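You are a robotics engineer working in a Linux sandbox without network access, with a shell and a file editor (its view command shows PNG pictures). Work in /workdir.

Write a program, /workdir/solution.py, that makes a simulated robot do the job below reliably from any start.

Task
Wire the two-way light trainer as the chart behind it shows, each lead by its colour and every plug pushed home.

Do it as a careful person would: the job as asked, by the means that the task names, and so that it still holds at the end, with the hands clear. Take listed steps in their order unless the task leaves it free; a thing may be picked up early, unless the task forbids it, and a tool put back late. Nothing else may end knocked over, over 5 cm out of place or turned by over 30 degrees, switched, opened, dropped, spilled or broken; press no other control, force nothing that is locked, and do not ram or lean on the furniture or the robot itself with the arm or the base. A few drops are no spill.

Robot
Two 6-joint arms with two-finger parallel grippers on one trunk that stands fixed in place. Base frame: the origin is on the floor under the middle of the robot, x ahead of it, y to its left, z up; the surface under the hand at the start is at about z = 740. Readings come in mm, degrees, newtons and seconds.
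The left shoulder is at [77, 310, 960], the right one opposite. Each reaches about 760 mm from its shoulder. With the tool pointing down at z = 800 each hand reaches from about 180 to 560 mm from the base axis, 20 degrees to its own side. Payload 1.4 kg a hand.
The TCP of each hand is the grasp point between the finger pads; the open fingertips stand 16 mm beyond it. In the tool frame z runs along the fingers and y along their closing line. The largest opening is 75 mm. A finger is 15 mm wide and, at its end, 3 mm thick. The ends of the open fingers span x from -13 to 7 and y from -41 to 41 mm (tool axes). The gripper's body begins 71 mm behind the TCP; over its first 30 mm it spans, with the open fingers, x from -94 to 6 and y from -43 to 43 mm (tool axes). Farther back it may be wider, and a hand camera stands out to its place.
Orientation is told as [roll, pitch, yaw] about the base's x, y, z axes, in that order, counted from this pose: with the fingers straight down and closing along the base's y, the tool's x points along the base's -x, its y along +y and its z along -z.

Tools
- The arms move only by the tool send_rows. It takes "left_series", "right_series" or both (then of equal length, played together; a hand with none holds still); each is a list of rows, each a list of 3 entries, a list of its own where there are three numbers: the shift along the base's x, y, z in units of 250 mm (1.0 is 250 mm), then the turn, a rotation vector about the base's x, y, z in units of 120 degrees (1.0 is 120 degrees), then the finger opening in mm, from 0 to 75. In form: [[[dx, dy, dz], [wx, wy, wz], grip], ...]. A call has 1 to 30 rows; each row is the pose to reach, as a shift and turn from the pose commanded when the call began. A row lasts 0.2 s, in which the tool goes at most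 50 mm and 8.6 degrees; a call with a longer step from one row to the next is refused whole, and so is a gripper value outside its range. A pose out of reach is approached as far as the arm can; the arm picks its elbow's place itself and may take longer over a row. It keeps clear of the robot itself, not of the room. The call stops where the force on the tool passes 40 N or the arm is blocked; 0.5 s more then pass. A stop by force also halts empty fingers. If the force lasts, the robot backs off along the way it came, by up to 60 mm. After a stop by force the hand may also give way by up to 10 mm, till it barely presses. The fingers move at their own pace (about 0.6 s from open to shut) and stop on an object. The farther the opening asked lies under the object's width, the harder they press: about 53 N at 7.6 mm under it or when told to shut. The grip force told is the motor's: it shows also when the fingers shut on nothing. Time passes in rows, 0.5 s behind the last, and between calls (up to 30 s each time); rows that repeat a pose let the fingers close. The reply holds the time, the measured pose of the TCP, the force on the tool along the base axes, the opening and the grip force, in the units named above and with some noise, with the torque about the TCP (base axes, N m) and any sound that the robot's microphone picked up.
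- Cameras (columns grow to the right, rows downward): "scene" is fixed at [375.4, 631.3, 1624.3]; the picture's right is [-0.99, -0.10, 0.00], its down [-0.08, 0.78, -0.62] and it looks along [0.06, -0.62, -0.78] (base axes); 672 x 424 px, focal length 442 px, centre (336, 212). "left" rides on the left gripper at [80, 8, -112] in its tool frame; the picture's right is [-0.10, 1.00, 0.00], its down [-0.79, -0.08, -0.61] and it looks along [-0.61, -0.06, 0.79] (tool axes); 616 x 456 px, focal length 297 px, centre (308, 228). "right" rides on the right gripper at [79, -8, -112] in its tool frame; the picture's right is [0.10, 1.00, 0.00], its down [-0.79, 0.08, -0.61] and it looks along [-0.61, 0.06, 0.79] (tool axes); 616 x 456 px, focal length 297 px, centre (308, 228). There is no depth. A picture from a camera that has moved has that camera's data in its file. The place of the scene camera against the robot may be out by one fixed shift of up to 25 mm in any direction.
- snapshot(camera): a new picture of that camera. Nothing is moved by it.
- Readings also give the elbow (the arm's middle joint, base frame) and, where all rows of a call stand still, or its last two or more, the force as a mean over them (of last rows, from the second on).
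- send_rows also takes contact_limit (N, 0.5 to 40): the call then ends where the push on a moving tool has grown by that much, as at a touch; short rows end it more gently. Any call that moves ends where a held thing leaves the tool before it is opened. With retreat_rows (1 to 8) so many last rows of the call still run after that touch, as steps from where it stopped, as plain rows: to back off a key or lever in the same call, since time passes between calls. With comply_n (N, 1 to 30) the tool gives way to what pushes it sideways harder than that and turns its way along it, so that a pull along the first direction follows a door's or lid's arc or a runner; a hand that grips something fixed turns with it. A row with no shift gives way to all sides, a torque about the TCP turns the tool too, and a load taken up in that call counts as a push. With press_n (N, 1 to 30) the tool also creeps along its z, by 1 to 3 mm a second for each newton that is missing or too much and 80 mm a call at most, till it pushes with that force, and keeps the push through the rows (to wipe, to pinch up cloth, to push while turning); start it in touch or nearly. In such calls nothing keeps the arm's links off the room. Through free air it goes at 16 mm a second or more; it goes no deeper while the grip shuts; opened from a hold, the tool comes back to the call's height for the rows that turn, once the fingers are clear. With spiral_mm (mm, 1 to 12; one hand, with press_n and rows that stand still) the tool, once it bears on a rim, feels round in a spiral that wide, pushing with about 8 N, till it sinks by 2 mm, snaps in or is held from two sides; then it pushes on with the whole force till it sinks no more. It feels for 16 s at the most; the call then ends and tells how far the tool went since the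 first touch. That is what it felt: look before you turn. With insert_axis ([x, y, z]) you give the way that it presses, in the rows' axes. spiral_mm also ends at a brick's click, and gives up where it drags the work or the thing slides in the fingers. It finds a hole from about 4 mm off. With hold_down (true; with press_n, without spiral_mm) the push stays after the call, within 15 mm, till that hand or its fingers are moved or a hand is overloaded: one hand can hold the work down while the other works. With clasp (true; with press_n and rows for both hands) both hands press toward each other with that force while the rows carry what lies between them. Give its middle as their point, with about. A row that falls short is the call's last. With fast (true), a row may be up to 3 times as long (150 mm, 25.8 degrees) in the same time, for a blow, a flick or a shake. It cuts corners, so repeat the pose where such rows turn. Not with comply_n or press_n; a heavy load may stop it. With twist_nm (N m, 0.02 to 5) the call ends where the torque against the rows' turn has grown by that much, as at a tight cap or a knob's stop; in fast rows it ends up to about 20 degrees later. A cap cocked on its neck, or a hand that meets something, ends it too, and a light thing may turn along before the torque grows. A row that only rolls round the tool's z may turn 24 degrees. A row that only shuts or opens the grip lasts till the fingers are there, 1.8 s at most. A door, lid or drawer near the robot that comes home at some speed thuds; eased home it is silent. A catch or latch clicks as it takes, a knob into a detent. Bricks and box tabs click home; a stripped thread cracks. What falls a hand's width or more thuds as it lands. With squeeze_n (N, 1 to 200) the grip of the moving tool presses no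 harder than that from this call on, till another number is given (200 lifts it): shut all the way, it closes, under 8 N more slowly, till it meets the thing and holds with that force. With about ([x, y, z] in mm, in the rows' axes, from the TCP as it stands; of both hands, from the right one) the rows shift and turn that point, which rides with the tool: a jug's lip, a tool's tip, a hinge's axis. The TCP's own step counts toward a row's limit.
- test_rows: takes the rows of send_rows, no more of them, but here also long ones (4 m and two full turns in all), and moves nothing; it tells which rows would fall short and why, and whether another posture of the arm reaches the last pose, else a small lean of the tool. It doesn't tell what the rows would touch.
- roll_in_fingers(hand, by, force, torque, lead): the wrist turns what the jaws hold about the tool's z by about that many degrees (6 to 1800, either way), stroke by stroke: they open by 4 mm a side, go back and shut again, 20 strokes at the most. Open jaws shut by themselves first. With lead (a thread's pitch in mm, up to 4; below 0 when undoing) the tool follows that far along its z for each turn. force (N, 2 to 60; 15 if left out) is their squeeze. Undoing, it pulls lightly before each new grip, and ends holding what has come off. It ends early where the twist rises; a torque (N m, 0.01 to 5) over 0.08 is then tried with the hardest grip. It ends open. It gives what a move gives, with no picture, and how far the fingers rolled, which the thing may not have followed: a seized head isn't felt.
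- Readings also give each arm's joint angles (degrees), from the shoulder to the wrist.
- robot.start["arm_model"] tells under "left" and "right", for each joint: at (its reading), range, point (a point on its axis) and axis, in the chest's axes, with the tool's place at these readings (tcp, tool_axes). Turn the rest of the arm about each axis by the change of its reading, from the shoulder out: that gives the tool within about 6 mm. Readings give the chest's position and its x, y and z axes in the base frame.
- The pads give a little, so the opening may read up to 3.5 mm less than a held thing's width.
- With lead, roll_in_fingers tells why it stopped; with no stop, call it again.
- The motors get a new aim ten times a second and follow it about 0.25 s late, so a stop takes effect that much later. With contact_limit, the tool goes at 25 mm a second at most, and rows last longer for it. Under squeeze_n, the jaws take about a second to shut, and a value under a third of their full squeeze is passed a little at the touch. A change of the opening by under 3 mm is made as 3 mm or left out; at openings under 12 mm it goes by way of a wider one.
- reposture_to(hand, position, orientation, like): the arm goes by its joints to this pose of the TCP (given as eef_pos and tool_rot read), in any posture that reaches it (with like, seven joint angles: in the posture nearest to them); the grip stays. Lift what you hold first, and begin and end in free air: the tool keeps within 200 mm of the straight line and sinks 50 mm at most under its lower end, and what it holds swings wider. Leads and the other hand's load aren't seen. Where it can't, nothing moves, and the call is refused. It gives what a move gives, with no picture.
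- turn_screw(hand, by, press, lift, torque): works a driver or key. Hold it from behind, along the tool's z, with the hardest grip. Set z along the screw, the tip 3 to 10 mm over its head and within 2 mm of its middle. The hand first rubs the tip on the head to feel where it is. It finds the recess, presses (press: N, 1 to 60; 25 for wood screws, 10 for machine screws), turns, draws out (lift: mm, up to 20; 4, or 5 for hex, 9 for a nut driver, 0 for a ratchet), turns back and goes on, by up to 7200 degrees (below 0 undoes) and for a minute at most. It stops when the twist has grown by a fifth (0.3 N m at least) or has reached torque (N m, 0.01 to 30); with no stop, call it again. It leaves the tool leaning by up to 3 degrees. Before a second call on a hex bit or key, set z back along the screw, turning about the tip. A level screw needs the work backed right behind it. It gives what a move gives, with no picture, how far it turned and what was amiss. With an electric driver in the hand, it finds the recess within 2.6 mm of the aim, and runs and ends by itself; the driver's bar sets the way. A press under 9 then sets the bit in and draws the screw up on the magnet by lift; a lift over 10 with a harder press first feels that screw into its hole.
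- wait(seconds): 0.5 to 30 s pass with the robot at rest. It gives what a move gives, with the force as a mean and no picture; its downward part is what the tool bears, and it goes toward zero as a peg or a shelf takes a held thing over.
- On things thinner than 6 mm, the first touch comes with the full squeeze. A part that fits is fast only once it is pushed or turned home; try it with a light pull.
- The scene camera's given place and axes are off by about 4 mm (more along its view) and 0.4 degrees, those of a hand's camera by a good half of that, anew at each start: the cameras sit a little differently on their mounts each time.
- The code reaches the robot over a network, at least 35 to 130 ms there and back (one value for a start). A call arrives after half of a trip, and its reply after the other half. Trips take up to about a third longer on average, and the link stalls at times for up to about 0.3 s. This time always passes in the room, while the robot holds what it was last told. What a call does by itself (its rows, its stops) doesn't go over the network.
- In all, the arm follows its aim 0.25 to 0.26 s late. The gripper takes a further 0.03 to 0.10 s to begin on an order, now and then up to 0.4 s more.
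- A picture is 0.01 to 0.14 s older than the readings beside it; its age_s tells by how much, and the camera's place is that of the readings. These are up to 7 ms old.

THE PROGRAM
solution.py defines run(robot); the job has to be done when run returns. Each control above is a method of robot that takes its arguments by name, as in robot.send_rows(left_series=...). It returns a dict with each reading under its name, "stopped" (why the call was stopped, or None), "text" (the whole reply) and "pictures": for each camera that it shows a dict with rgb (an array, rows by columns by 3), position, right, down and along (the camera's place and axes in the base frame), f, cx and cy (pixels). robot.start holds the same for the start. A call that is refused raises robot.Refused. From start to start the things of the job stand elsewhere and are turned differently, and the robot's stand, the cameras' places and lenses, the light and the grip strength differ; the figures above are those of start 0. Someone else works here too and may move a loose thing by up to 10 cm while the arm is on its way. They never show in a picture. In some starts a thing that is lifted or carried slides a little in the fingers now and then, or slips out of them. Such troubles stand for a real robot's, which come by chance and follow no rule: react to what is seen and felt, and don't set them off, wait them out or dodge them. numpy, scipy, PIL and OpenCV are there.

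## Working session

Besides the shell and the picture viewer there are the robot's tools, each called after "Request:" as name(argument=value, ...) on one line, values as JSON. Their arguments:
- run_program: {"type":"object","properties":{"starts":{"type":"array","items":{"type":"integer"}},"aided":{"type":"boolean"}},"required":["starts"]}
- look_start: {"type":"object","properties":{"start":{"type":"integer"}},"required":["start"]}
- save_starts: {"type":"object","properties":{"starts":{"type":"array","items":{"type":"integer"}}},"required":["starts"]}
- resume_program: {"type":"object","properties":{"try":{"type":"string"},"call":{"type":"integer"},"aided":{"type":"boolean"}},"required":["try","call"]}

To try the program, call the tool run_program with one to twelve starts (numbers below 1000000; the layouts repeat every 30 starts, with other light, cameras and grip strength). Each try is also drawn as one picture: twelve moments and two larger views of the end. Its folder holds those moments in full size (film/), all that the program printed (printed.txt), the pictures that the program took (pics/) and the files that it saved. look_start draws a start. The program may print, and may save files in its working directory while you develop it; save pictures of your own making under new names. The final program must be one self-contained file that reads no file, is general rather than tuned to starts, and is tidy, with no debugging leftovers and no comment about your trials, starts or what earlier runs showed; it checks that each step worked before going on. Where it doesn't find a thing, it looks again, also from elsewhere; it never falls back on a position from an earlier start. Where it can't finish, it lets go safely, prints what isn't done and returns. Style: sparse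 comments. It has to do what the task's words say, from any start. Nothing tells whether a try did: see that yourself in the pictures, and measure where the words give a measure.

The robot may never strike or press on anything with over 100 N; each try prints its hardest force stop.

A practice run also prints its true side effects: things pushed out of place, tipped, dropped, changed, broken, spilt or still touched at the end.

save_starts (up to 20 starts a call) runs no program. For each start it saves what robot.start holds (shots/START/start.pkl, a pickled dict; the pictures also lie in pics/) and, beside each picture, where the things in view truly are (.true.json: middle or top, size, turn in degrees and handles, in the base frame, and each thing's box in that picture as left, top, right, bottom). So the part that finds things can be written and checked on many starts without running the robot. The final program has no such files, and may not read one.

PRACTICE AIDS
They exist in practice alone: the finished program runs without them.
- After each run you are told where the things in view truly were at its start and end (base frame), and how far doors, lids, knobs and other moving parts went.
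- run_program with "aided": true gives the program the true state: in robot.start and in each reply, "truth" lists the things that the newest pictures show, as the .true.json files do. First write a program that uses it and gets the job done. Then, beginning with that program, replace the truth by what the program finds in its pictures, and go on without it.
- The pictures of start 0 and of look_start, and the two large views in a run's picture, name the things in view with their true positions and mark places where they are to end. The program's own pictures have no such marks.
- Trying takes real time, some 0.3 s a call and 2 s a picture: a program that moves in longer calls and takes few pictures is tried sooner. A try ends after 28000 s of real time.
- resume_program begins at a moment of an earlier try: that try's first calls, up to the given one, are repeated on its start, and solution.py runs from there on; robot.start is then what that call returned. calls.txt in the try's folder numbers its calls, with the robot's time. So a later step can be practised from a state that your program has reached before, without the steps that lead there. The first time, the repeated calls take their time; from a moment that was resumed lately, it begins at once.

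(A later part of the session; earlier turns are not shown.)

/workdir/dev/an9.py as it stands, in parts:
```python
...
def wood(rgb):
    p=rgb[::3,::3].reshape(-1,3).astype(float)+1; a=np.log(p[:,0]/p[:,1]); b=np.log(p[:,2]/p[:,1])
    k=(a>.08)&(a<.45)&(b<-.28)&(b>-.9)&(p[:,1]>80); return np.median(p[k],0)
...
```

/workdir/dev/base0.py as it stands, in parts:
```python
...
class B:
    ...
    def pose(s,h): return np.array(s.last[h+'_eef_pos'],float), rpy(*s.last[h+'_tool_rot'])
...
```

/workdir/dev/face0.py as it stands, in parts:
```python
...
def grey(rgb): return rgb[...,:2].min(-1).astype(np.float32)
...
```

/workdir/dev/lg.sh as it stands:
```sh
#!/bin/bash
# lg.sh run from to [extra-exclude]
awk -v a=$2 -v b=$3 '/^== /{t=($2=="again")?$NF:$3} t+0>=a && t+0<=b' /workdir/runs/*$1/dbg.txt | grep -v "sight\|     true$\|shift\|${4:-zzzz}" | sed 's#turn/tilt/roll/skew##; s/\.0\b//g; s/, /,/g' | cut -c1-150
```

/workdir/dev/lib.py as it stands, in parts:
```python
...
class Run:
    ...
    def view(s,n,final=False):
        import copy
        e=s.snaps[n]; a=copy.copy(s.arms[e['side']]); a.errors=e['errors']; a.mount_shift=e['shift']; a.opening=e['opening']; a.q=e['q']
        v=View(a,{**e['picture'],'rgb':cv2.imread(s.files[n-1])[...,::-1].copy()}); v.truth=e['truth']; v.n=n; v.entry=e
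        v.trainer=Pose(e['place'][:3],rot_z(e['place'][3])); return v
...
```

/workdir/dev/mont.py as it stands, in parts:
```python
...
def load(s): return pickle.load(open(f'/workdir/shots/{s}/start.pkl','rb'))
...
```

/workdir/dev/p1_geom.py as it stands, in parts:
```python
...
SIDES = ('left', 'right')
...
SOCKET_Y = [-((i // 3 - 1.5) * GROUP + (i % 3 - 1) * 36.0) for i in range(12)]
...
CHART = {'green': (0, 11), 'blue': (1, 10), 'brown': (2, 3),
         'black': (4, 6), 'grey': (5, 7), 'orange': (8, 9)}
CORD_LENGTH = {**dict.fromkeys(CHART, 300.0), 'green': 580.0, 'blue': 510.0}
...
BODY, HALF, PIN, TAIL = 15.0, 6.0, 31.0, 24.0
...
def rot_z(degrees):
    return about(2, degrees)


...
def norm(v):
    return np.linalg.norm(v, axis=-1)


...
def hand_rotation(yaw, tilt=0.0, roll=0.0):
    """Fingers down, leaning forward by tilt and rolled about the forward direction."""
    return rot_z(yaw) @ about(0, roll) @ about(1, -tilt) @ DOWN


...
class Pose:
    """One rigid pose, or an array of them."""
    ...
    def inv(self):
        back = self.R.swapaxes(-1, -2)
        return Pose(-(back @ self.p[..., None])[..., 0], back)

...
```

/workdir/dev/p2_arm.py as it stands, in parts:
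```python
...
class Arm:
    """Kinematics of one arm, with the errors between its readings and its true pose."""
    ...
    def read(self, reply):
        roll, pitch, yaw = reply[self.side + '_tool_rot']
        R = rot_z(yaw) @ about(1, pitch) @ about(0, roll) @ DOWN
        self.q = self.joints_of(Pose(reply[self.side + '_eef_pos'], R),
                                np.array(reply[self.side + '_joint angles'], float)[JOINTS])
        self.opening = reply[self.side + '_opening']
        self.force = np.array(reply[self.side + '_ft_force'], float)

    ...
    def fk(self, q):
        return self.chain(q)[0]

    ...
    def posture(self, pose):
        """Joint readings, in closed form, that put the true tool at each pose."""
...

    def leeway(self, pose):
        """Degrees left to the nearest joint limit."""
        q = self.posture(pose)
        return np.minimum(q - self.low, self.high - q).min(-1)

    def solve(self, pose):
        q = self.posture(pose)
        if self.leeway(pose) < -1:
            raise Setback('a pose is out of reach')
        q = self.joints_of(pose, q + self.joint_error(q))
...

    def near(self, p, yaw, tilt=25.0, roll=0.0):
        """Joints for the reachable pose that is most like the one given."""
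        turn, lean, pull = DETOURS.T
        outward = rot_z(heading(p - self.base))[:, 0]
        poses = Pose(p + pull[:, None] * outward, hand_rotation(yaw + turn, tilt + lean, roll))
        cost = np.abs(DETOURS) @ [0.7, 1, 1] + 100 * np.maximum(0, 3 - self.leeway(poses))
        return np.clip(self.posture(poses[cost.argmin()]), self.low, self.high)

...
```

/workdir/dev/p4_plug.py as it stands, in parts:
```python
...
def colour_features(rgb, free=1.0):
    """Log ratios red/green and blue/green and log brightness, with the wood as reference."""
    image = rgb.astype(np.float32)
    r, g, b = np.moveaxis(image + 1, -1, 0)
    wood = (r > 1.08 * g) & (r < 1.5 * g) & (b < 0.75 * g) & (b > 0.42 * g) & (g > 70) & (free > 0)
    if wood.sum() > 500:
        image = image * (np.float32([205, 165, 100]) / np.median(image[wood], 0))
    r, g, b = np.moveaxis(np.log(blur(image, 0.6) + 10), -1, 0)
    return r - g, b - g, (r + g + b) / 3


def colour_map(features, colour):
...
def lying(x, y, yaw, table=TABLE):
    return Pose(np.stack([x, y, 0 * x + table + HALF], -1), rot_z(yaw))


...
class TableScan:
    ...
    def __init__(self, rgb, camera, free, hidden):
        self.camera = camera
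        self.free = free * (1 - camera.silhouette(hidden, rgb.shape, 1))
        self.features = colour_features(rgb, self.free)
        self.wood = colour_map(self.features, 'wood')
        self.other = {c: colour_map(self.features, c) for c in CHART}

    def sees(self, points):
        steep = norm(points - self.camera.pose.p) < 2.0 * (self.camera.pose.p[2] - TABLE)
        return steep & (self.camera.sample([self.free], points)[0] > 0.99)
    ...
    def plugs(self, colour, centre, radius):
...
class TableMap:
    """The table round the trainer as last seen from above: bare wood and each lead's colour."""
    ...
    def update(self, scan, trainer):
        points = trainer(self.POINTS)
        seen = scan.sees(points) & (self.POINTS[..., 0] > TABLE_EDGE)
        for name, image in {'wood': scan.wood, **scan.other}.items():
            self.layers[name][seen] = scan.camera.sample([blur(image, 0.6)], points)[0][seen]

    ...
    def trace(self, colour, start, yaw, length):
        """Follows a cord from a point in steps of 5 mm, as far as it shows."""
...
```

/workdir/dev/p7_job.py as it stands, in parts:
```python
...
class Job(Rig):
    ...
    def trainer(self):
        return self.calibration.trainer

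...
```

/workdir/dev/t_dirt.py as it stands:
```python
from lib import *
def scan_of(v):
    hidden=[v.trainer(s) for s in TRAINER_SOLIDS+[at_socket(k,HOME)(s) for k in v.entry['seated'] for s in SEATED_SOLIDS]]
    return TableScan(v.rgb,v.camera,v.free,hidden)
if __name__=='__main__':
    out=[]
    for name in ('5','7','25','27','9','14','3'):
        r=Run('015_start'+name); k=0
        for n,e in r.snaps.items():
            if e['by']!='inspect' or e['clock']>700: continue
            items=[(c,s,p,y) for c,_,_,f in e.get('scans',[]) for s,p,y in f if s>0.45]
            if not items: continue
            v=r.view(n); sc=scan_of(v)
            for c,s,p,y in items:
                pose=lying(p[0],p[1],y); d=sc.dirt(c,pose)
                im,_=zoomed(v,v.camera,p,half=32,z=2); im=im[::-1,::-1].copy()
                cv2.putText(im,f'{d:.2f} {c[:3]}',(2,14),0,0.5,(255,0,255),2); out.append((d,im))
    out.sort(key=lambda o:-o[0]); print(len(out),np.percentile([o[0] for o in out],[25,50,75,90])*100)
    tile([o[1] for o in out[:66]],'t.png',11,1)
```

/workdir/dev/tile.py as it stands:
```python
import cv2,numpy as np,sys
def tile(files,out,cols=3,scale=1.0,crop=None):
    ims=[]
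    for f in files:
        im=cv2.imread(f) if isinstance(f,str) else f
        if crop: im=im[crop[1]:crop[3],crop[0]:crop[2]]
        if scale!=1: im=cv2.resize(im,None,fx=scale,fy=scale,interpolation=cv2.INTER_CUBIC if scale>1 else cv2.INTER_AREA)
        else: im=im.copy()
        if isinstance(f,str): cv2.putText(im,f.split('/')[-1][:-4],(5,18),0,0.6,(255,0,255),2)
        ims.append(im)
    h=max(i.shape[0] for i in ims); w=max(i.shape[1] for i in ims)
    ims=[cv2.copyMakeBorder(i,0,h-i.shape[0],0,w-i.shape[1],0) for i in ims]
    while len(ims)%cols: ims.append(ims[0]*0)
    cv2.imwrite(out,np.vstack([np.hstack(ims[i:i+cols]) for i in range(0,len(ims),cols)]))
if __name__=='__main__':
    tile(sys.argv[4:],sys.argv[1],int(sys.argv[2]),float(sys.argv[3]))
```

View /workdir/start0/pics/000_scene.png

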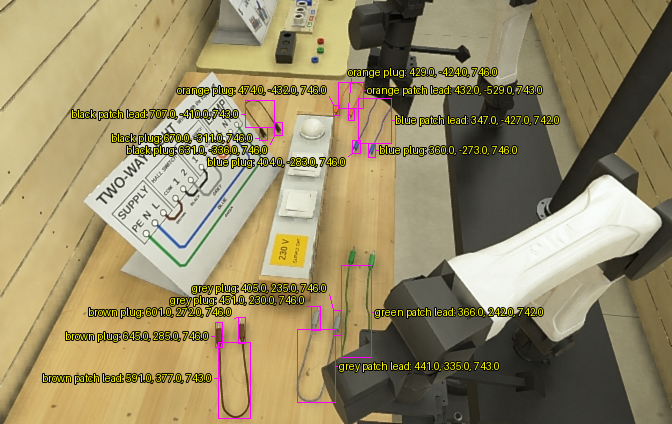

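```bash
cd /workdir/dev; cat a4.py; ls ../runs/015_start7 | head -20; grep -c . ../runs/015_start*/dbg.txt; ./lg.sh 015_start7 0 400 "scan\|true" | head -120
```

```text
from lib import *
def mosaic(r,ns,k=1.2):
    xs=np.arange(200,-260,-1/k); ys=np.arange(620,-620,-1/k)
    Y,X=np.meshgrid(ys,xs)
    out=np.zeros(X.shape+(3,),np.uint8); best=np.zeros(X.shape)
    for n in ns:
        v=r.view(n); P=v.trainer(np.stack([X,Y,0*X-38],-1).reshape(-1,3)).reshape(X.shape+(3,))
        cam=v.camera
        im,fr=cam.sample([v.rgb,v.free],P)
        w=(fr>0.99)*(cam.pose.p[2]-TABLE)/norm(P-cam.pose.p)**2
        m=w>best; out[m]=im[m][:,::-1]; best[m]=w[m]
    for x in range(-200,201,100): cv2.line(out,(0,int((200-x)*k)),(12,int((200-x)*k)),(255,0,255),2)
    for y in range(-600,601,100): cv2.line(out,(int((620-y)*k),out.shape[0]-12),(int((620-y)*k),out.shape[0]),(255,0,255),2)
    return out
if __name__=='__main__':
    ims=[]
    for name in sys.argv[1:]:
        r=Run('015_start'+name)
        ns=[n for n,e in r.snaps.items() if e['by']=='inspect'][:6]
        ims.append(mosaic(r,ns,1.0))
    cv2.imwrite('t.png',np.vstack(ims))
calls.txt
dbg.txt
film
film.png
log.pkl
pics
printed.txt
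solution.py
../runs/015_start14/dbg.txt:686
../runs/015_start17/dbg.txt:795
../runs/015_start25/dbg.txt:469
../runs/015_start27/dbg.txt:725
../runs/015_start3/dbg.txt:711
../runs/015_start5/dbg.txt:627
../runs/015_start7/dbg.txt:413
../runs/015_start9/dbg.txt:613
calibrated left [459,24.5,780.5,-0.6] [-0,0.2,0.7,1.6,-0.6,-1.6,0.1,0.4,-0,0,-0]
calibrated right [460.2,26.1,780.2,0] [0.5,-0.1,0.6,1.6,2.5,-3.1,0.1,0.1,0.2,-0.2,-0.1]
== green 56.2 []
 plan green 0 left 2 [-86.6,231.6] -115.4  0 25 0 10 True
  touch [1.8,-2.7,-3.6] gap -3.8 F [0.2,0.4,2.4]
  grip 11 [-0.1,0.9,-0.1]
  lifted 19 11 stray 0
   hold [6.3,1,3.4] 71
  before [-16.9,-0.1,-1.7]
   hold [0,0.1,0.5] 66
  seen [-16.4,-2.6,-0.7] []
   met [3.8,1.4,0.9] F [-2.6,-0.3,-0.5]
   tried [14.8,3.2,-0.3] F [-9,0.9,0.1]
   push 17 [18.8,3.9,-0.1] F [-14.1,0.9,-1.4] False
  !! 90.7 None snap
   push 22 [23.1,4,1] F [-16.5,0.3,0.8] True
   eased [17.7,0.3,-1.1] F [3.5,-1.2,-1.9]
== green 98.5 [0]
 plan green 11 left 48.7 [-41.8,209] -89.2  180 34 0 -20 False
  touch [0.9,-0.4,-3.2] gap -3.2 F [0,-0.4,2]
  grip 11 [-2.5,1,0]
  lifted 24 11 stray 0
  rest 2.2 [-92,-162,-34] 80 clutter 0
== green 133.3 [0]
 plan green 11 right 0 [-94.1,-156.6] 80.3  0 25 0 0 True
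 plan green 11 right 2.8 [-100.5,-155] 123.8  0 25 0 -10 True
  touch [0.2,1,-1.7] gap -1.8 F [-0.7,-0.5,3.1]
  grip 11 [-0.3,0.1,1]
  lifted 28 11 stray 0
   hold [2.7,0.4,2.2] 109
  before [-15.2,2.6,-2.2]
   hold [0.1,0,0.3] 105
  seen [-15.2,4.7,-1.5] [([-27.7,8.6,-0.3],1,90)]
   met [3.6,0.1,0.9] F [-2.8,0.4,-1.6]
   tried [15.4,-0.5,0.7] F [-8.6,-0.1,-2]
  !! 172.3 None snap
   push 17 [22.1,-0.3,1.4] F [-14.9,0.4,-0.6] True
   eased [17.3,1.2,-0.7] F [1,0.3,-2.7]
== blue 177.9 [0,11]
 plan blue 10 right 0 [-81,-251.5] 74.6  0 25 0 0 True
  touch [-1.5,1.7,-1.1] gap -1.2 F [-0.6,-0.6,4.4]
  grip 11 [-0.4,0.2,0.3]
  lifted 32 11 stray 0
   hold [1.8,0.3,0.6] 108
  before [-16.1,-0,-1.4]
   hold [-0.2,0.1,-0.6] 103
  seen [-16,-0.1,-0.7] [([-26.5,3.7,-1.6],0,91)]
   met [5.1,-1.3,0.5] F [-1,-0.2,-0.3]
   tried [14,-1.8,1.2] F [-12.2,-1,1.3]
   push 17 [17.1,-2.1,1.6] F [-15.5,0.3,2.7] False
  !! 210 None snap
   push 22 [22.2,-2.2,2.6] F [-19.8,-0.2,2.9] True
   eased [15.9,0.8,-0.2] F [-0,1,0.8]
== blue 217.9 [0,10,11]
 plan blue 1 right 29.9 [-37.7,-261.6] 71.2  0 34 -8 0 False
  touch [-2.2,3.1,-1.4] gap -1.2 F [-2.6,-1.1,5.2]
  grip 11 [1.3,-1.3,-0.5]
  lifted 37 11 stray 0
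   hold [-0.2,-0,-0.1] 101
  rest 0.3 [-92,162,-34] 0 clutter 0
== blue 247 [0,10,11]
 plan blue 1 left 0 [-89.9,159.3] -0.2  0 25 0 0 True
  !! 252.6 None thud
 plan blue 1 left 0 [-101.4,125.6] 68.5  0 25 0 0 True
  touch [-1.1,-5,9.5] gap 9.3 F [-0.5,0.1,10.2]
  SETBACK the fingers stand on something
== blue 267.3 [0,10,11]
 plan blue 1 left 13.6 [-102.2,128.6] 69.1  0 25 8 -10 True
  touch [0.4,2.4,-1.2] gap -1.2 F [-0.5,-0.4,4.2]
  grip 11.4 [-1.2,0.7,-0.4]
  lifted 43 11.4 stray 0
   hold [-0.2,0.2,-0.8] 58
  before [-13.8,-0.3,-1.3]
   hold [-2.8,-0.2,1.2] 60
  seen [-16.7,-0.8,-0.8] [([-25.7,0.3,-2.9],-90,106)]
   met [0.8,-0.2,-0] F [-2.9,0.3,-0.4]
   tried [2.7,0.9,1.3] F [-12.5,0.2,-0.2]
  before [-14.4,1.8,0.6]
   hold [0.4,0.1,0.7] 66
  seen [-13.8,2.2,0.2] [([-22.6,2.4,-1.8],-88,107)]
   met [1,0.5,-1] F [-2.4,0.8,-1]
   tried [3.6,1.5,-0] F [-13.5,1.1,1.7]
  before [-14.7,-0.6,-1.1]
   hold [-0.2,0,0.7] 67
  seen [-15.2,-1.4,-1.4] [([-23.4,-0.8,-2.7],-89,108)]
   met [1.2,1.6,-0.5] F [-3.1,0.3,-0.2]
   tried [3.2,2.9,0.3] F [-12.8,-0.4,1.8]
  setback with plug: the pin does not find the socket
  rest 1.8 [-92,180,-34] 20 clutter 0.4000000059604645
  SETBACK the pin does not find the socket
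== blue 332.2 [0,10,11]
 plan blue 1 left 0 [-88.8,178.7] 19.6  0 25 0 0 True
 plan blue 1 left 0 [-96.3,170.2] 69.5  0 25 0 0 True
  touch [-0.2,1.5,-1.2] gap -1.3 F [-1.1,0.3,2.9]
  grip 11 [0.1,-0.2,0.1]
  lifted 53 11 stray 0
   hold [0.8,0.4,-0.7] 62
  before [-13.8,-1.5,0.1]
   hold [0.1,0.2,0.3] 56
  seen [-13.7,-1.9,1] [([-24.3,-1,0.1],126,90)]
   met [3.8,3,0.7] F [-1.7,-0.5,-2.6]
   tried [14.1,4,1.1] F [-9.6,0.1,-2.6]
   push 17 [16.6,4.6,1] F [-15.6,0.5,-0.8] False
   push 22 [18.6,4.8,1.9] F [-20.7,1,-0.1] False
   push 24 [19.6,5.3,2] F [-21,1.1,1.9] False
   push 24 [20.3,5,2] F [-20.8,-1.3,-0.3] False
   eased [14,0.9,-0.7] F [0.5,0.6,-0.1]
== again 1 left -42.4 14 31.4 375.6
   push 17 [20.9,4.8,3.5] F [-16.9,0.8,3.3] False
  !! 388.7 None snap
   push 22 [23.6,5.2,4.4] F [-21.2,1,2.8] True
   eased [18,0.7,1.4] F [5.7,-0,0.3]
== black 394.6 [0,1,10,11]
 plan black 6 right 1.1 [77.2,-372.8] 99.4  0 25 0 0 True
  touch [0.8,0.5,-1.4] gap -1.4 F [-0.5,-1,6.2]
  grip 11 [-1.6,-0.3,1.3]
  lifted 59 11 stray 0
   hold [2.4,0.4,-0.4] 71
  before [-15.1,0.2,-2.4]
   hold [-0.1,-0.1,0.9] 80
```

```bash
cd /workdir/dev; python3 a4.py 9 5 14; python3 -c "
import cv2; print(cv2.imread('t.png').shape)"
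```

```text
(1380, 1240, 3)
```

View /workdir/dev/t.png

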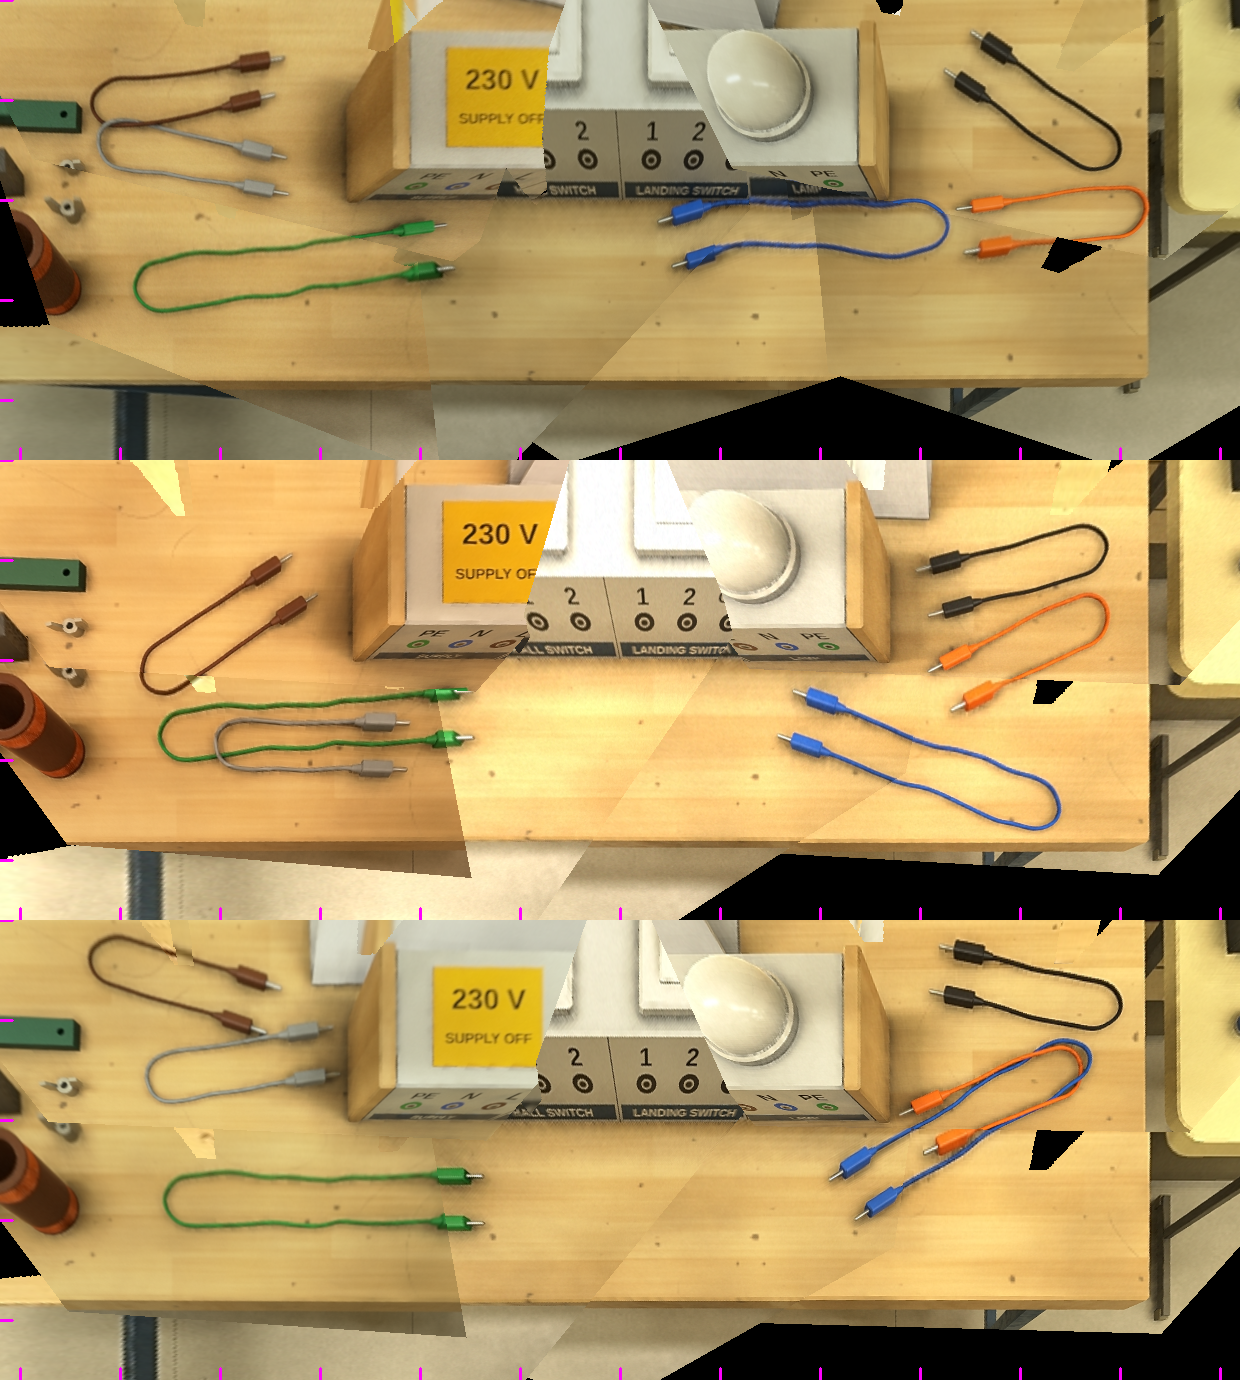

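View /workdir/runs/015_start7/film.png

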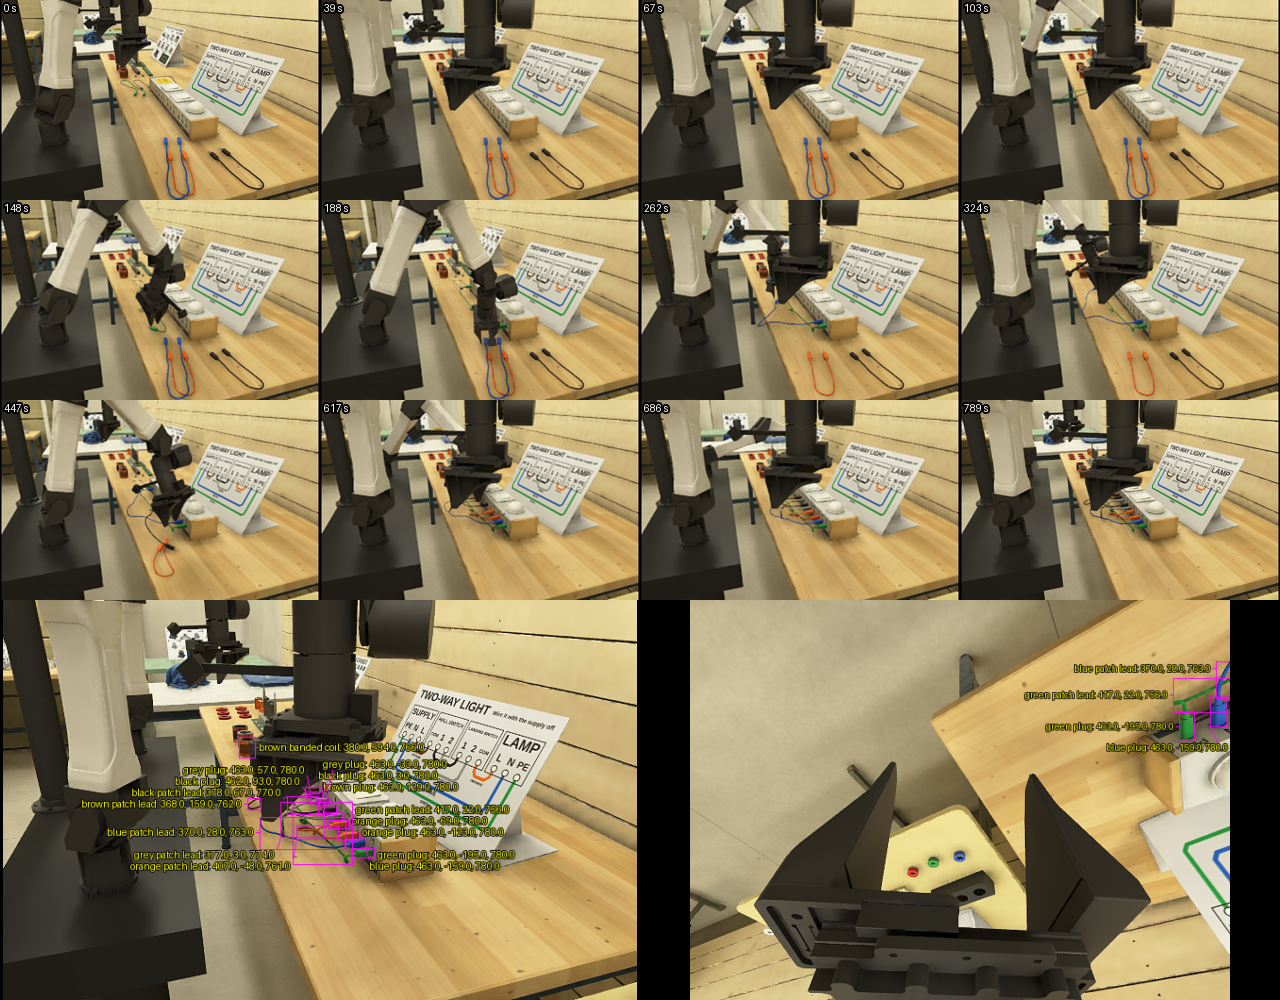

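```bash
cd /workdir/dev && python3 - <<'EOF'
import re
s=open('p2_arm.py').read()
s=s.replace('''    def leeway(self, pose):
        """Degrees left to the nearest joint limit."""
        q = self.posture(pose)
        return np.minimum(q - self.low, self.high - q).min(-1)

    def solve(self, pose):
        q = self.posture(pose)
        if self.leeway(pose) < -1:
''','''    def leeway(self, pose, fold=0.0):
        """Degrees left to the nearest joint limit, or till the arm folds up against the robot."""
        q, camera = self.posture(pose), (pose @ self.stated_mount).p
        shoulder = norm((camera - self.base)[..., :2]) - np.interp(camera[..., 2], (880, 950), (170, 115))
        trunk = np.minimum(norm(camera[..., :2]), norm(pose.p[..., :2])) - 195
        folded = np.minimum(146 - q[..., 2], np.minimum(shoulder, trunk) / 5)
        return np.minimum(np.minimum(q - self.low, self.high - q).min(-1), folded + fold)

    def solve(self, pose):
        q = self.posture(pose)
        if self.leeway(pose, 20) < -1:
''')
s=s.replace('''    def near(self, p, yaw, tilt=25.0, roll=0.0):''','''    def near(self, p, yaw, tilt=25.0, roll=0.0, fold=0.0):''')
s=s.replace('''np.maximum(0, 3 - self.leeway(poses))''','''np.maximum(0, 3 - self.leeway(poses, fold))''')
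open('p2_arm.py','w').write(s)
EOF
cat > t_fold.py <<'EOF'
from lib import *
TR=pickle.load(open('trainers2.pkl','rb'))
for s in range(30):
    st=pickle.load(open(f'../shots/{s}/start.pkl','rb'))
    arms=[Arm(st,x) for x in SIDES]; tr=Pose(TR[s][0],rot_z(TR[s][1]))
    print(s, np.round(TR[s][0][:2]), round(TR[s][1]), [tr.inv()(a.base)[:2].round().tolist() for a in arms])
EOF
python3 t_fold.py
```

```text
0 [468. -73.] 1 [[-405.0, 377.0], [-411.0, -223.0]]
1 [ 514. -164.] 0 [[-458.0, 461.0], [-454.0, -139.0]]
2 [516. -18.] 0 [[-456.0, 317.0], [-455.0, -283.0]]
3 [ 526. -109.] 0 [[-469.0, 407.0], [-465.0, -193.0]]
4 [ 471. -173.] 0 [[-413.0, 470.0], [-410.0, -130.0]]
5 [438. -11.] -4 [[-398.0, 284.0], [-356.0, -315.0]]
6 [469. -70.] 0 [[-410.0, 370.0], [-409.0, -230.0]]
7 [469.  36.] 0 [[-408.0, 265.0], [-410.0, -335.0]]
8 [490. -86.] 1 [[-426.0, 391.0], [-433.0, -209.0]]
9 [ 472. -128.] 0 [[-410.0, 429.0], [-412.0, -171.0]]
10 [472. -16.] 0 [[-409.0, 319.0], [-414.0, -281.0]]
11 [517. -69.] -1 [[-462.0, 363.0], [-453.0, -237.0]]
12 [ 469. -119.] 0 [[-408.0, 420.0], [-410.0, -180.0]]
13 [524.  25.] 1 [[-458.0, 284.0], [-470.0, -316.0]]
14 [518. -22.] 0 [[-459.0, 321.0], [-458.0, -279.0]]
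15 [530. -49.] -2 [[-483.0, 330.0], [-460.0, -269.0]]
16 [473. -64.] 0 [[-412.0, 366.0], [-414.0, -234.0]]
17 [ 388. -418.] -45 [[-739.0, 277.0], [-315.0, -148.0]]
18 [ 518. -122.] 0 [[-459.0, 421.0], [-458.0, -179.0]]
19 [469. -75.] -1 [[-412.0, 371.0], [-407.0, -229.0]]
20 [ 470. -113.] -1 [[-415.0, 408.0], [-408.0, -192.0]]
21 [469.  25.] 0 [[-410.0, 272.0], [-407.0, -328.0]]
22 [ 519. -120.] 0 [[-457.0, 423.0], [-461.0, -177.0]]
23 [491. -81.] 1 [[-427.0, 385.0], [-433.0, -215.0]]
24 [469.  33.] 0 [[-408.0, 268.0], [-409.0, -332.0]]
25 [468. 126.] -1 [[-409.0, 171.0], [-404.0, -429.0]]
26 [ 521. -119.] 0 [[-458.0, 422.0], [-461.0, -178.0]]
27 [ 556. -104.] -1 [[-501.0, 399.0], [-494.0, -201.0]]
28 [ 474. -111.] 0 [[-415.0, 411.0], [-414.0, -189.0]]
29 [469.  24.] 0 [[-409.0, 275.0], [-408.0, -325.0]]
```

```bash
cd /workdir/dev && cat > t_trace.py <<'EOF'
from t_dirt import *
ims=[]
for name,tmax in (('14',60),('5',60),('9',700),('25',700),('3',900),('27',800)):
    r=Run('015_start'+name); m=TableMap(); plugs={}
    ns=[n for n,e in r.snaps.items() if e['by']=='inspect' and e['clock']<tmax]
    if tmax>100: ns=ns[-3:]
    for n in ns:
        v=r.view(n); m.update(scan_of(v),v.trainer)
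        for c,_,_,f in v.entry.get('scans',[]):
            for s,p,y in f:
                if s>0.5: plugs.setdefault(c,[]).append(v.trainer.inv()@lying(p[0],p[1],y))
    COL=dict(green=(0,200,0),blue=(255,80,0),brown=(30,50,120),black=(0,0,0),grey=(200,200,200),orange=(0,120,255))
    im=np.full(m.POINTS.shape,90,np.float32)
    for c,col in dict(wood=(130,190,220),**COL).items():
        a=m.layers[c][...,None]; im=im*(1-a)+a*np.array(col)
    im=cv2.resize(im.astype(np.uint8),None,fx=2,fy=2)
    t0=time.time()
    def draw(path,col):
        cv2.polylines(im,[np.int32(np.c_[path[:,1]+560,path[:,0]+200])],False,col,1); cv2.circle(im,(int(path[-1,1]+560),int(path[-1,0]+200)),4,col,1)
    for c in CHART:
        for p in plugs.get(c,[])[-1:]:
            draw(m.trace(c,p([-TAIL,0,0]),p.yaw+180,260),(255,0,255))
        ks=[k for k in CHART[c] if k in v.entry['seated']]
        if len(ks)==1: draw(m.trace(c,np.array([-42.,SOCKET_Y[ks[0]]]),180,CORD_LENGTH[c]),(0,0,255))
    print(name,ns,round(time.time()-t0,1))
    ims.append(im[:400][::-1,::-1])
cv2.imwrite('t.png',np.vstack([np.hstack(ims[i:i+2]) for i in (0,2,4)])[:, :][::1])
EOF
python3 t_trace.py; python3 -c "
import cv2; im=cv2.imread('/workdir/dev/t.png'); cv2.imwrite('/workdir/dev/t.png',cv2.resize(im,None,fx=0.8,fy=0.8,interpolation=cv2.INTER_AREA))"
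```

```text
14 [11, 12, 13, 14, 15, 16] 0.5
5 [11, 12, 13, 14, 15, 16] 0.5
9 [93, 94, 96] 0.5
25 [73, 95, 104] 0.7
3 [126, 131, 142] 0.3
27 [112, 113, 114] 0.3
```

View /workdir/dev/t.png

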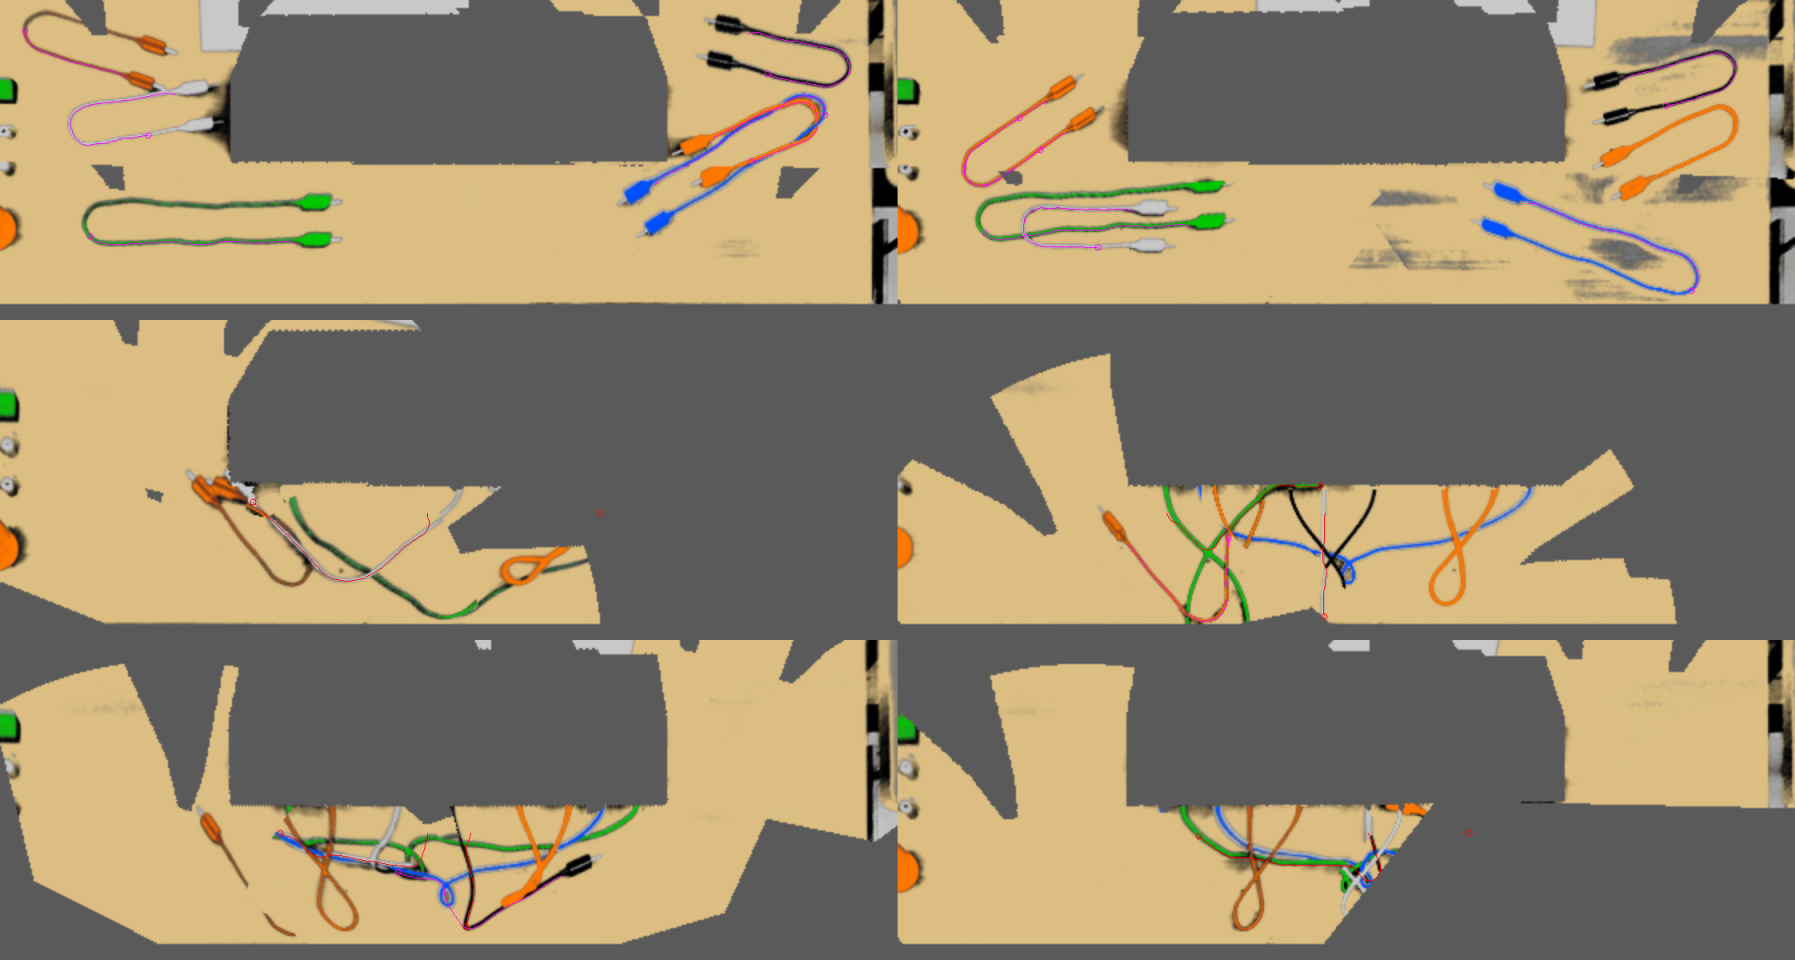

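```bash
cd /workdir/dev && python3 - <<'EOF'
from t_dirt import *
r=Run('015_start5')
for n in (11,12,13,14,15,16):
    v=r.view(n); sc=scan_of(v); rgb=v.rgb.astype(float)
    red,blue,light=sc.features
    bad=(sc.wood<0.5)&(rgb[...,0]>235)&(sc.free>0)&(rgb[...,2]<0.8*rgb[...,1])&(rgb[...,1]>200)
    good=(sc.wood>0.9)&(sc.free>0)
    print(n,bad.sum(),np.median(rgb[bad],0),np.median(rgb[good],0),[np.percentile(a[bad],[5,50,95])*100 for a in (red,blue,light)])
EOF
```

```text
11 20223 [255. 232. 148.] [250. 199. 120.] [array([-1.1,  7.4, 10.7]), array([-46.9, -42.5, -21.8]), array([515.9, 519.5, 530.6])]
12 34155 [254. 244. 176.] [254. 215. 132.] [array([ 4.7,  8.9, 14. ]), array([-47.6, -27.7, -22.3]), array([514.2, 519.6, 525.5])]
13 19950 [255. 243. 155.] [252. 202. 120.] [array([-0.2,  4.6, 10.7]), array([-48.9, -42.4, -31. ]), array([515. , 520.4, 527.4])]
14 174 [246.5 205.  133. ] [220. 162.  91.] [array([ 5.8,  9.4, 11. ]), array([-37.1, -35.2, -20.8]), array([520.9, 527.2, 532.3])]
15 17864 [255. 228. 142.] [234. 181. 104.] [array([ 0.1,  7.8, 10.9]), array([-44.5, -42.1, -31. ]), array([519.3, 524.3, 530.3])]
16 193 [250. 206. 144.] [243. 184. 104.] [array([ 3. , 11. , 13.9]), array([-36.5, -28.4, -20.8]), array([508.1, 519.6, 525.9])]
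```

```bash
cd /workdir/dev && python3 - <<'EOF'
s=open('p4_plug.py').read()
s=s.replace('''    if wood.sum() > 500:
        image = image * (np.float32([205, 165, 100]) / np.median(image[wood], 0))
''','''    if wood.sum() > 500:
        image = image * (np.float32([205, 165, 100]) / np.median(image[wood], 0))
        image[(r > 248) & (g > 215) & (b > 0.45 * g) & (b < 0.8 * g)] = 230, 185, 112  # wood in glare
''')
s=s.replace('''        self.other = {c: colour_map(self.features, c) for c in CHART}
''','''        self.other = {c: colour_map(self.features, c) for c in CHART}
        # The blurred rim of a blue cord looks grey.
        self.other['grey'] *= 1 - cv2.dilate(self.other['blue'], np.ones((5, 5), np.uint8))
''')
open('p4_plug.py','w').write(s)
EOF
python3 t_trace.py >/dev/null; python3 -c "
import cv2; im=cv2.imread('/workdir/dev/t.png'); cv2.imwrite('/workdir/dev/t.png',cv2.resize(im,None,fx=0.7,fy=0.7,interpolation=cv2.INTER_AREA))"
```

```text
(no output)
```

View /workdir/dev/t.png

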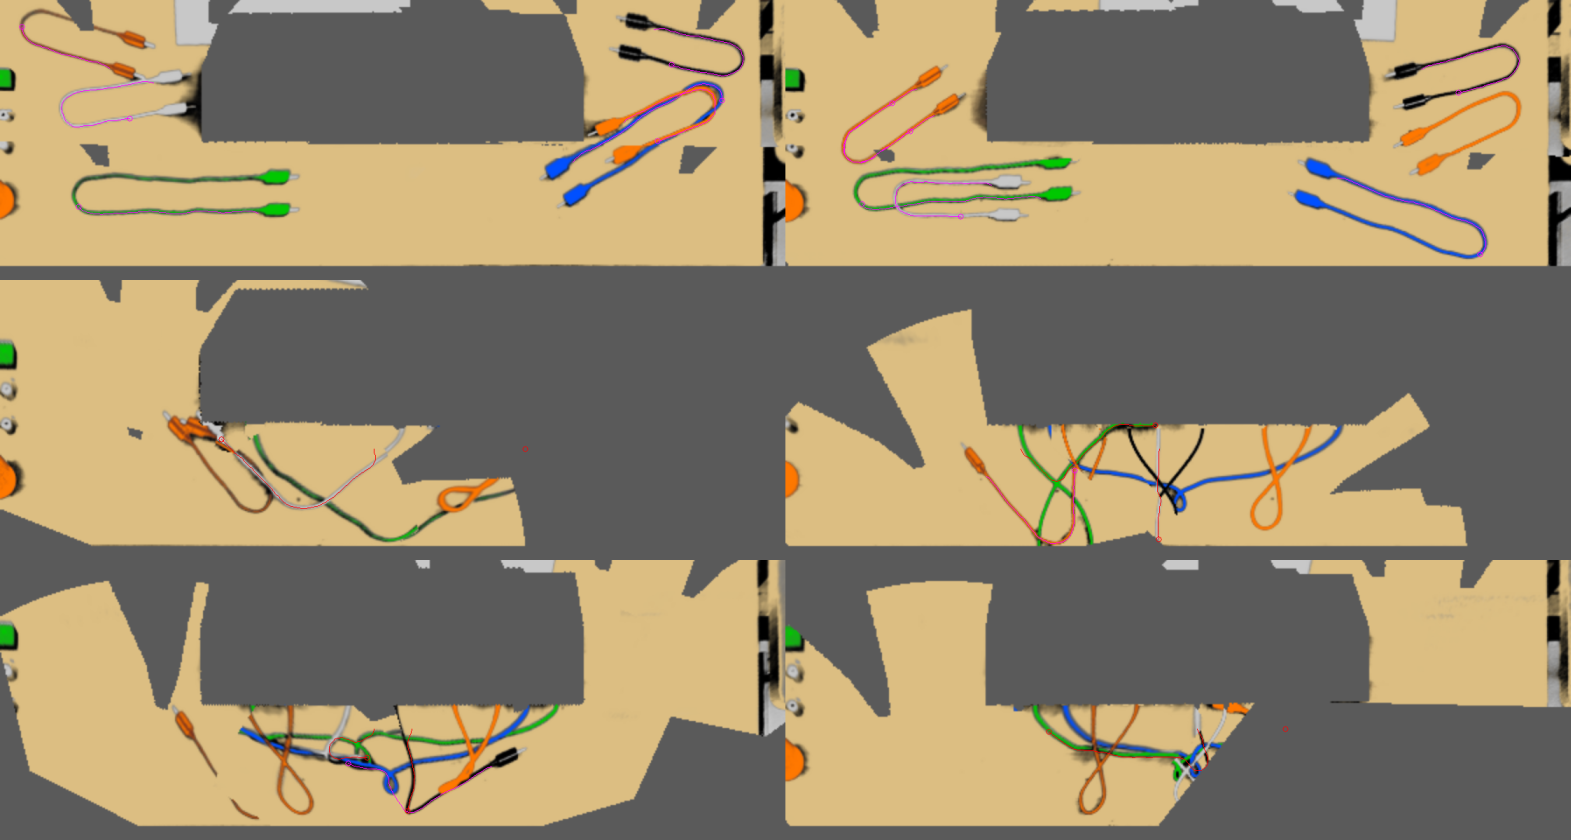

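```bash
cd /workdir/dev && python3 - <<'EOF'
from lib import *
r=Run('015_start7'); a=r.arms['right']
rs=np.arange(100,800,10.)
for z in (895,1000,1100,1175,1220):
    out=[]
    for t in (0,15,30,45,60,75,85):
        P=Pose(np.c_[a.base[0]+rs,a.base[1]+0*rs,0*rs+z],np.tile(hand_rotation(0,t),(len(rs),1,1)))
        ok=rs[a.leeway(P)>3]
        out.append(f'{t}:{ok.min():.0f}-{ok.max():.0f}' if len(ok) else f'{t}:-')
    print(z,*out)
lags=[]
for name in ('7','5','9','25','3','27','14'):
    r=Run('015_start'+name)
    for t,e in r.log:
        if t=='move' and e['by'][-2] in('move','tow') or t=='move' and e['by'][-1]=='tow':
            a=r.arms[e['side']]; lags.append(norm(a.fk(e['q']).p-a.fk(e['cmd']).p))
print(len(lags),np.percentile(lags,[50,90,99,99.7,100]))
EOF
```

```text
895 0:210-440 15:240-520 30:260-580 45:340-650 60:410-710 75:460-750 85:480-760
1000 0:210-300 15:240-450 30:260-530 45:320-610 60:360-670 75:410-730 85:460-750
1100 0:- 15:- 30:260-450 45:300-540 60:360-620 75:400-690 85:410-720
1175 0:- 15:- 30:- 45:270-450 60:330-550 75:390-640 85:410-680
1220 0:- 15:- 30:- 45:290-340 60:300-500 75:370-600 85:400-650
2303 [ 5.   9.7 16.8 24.4 42.8]
```

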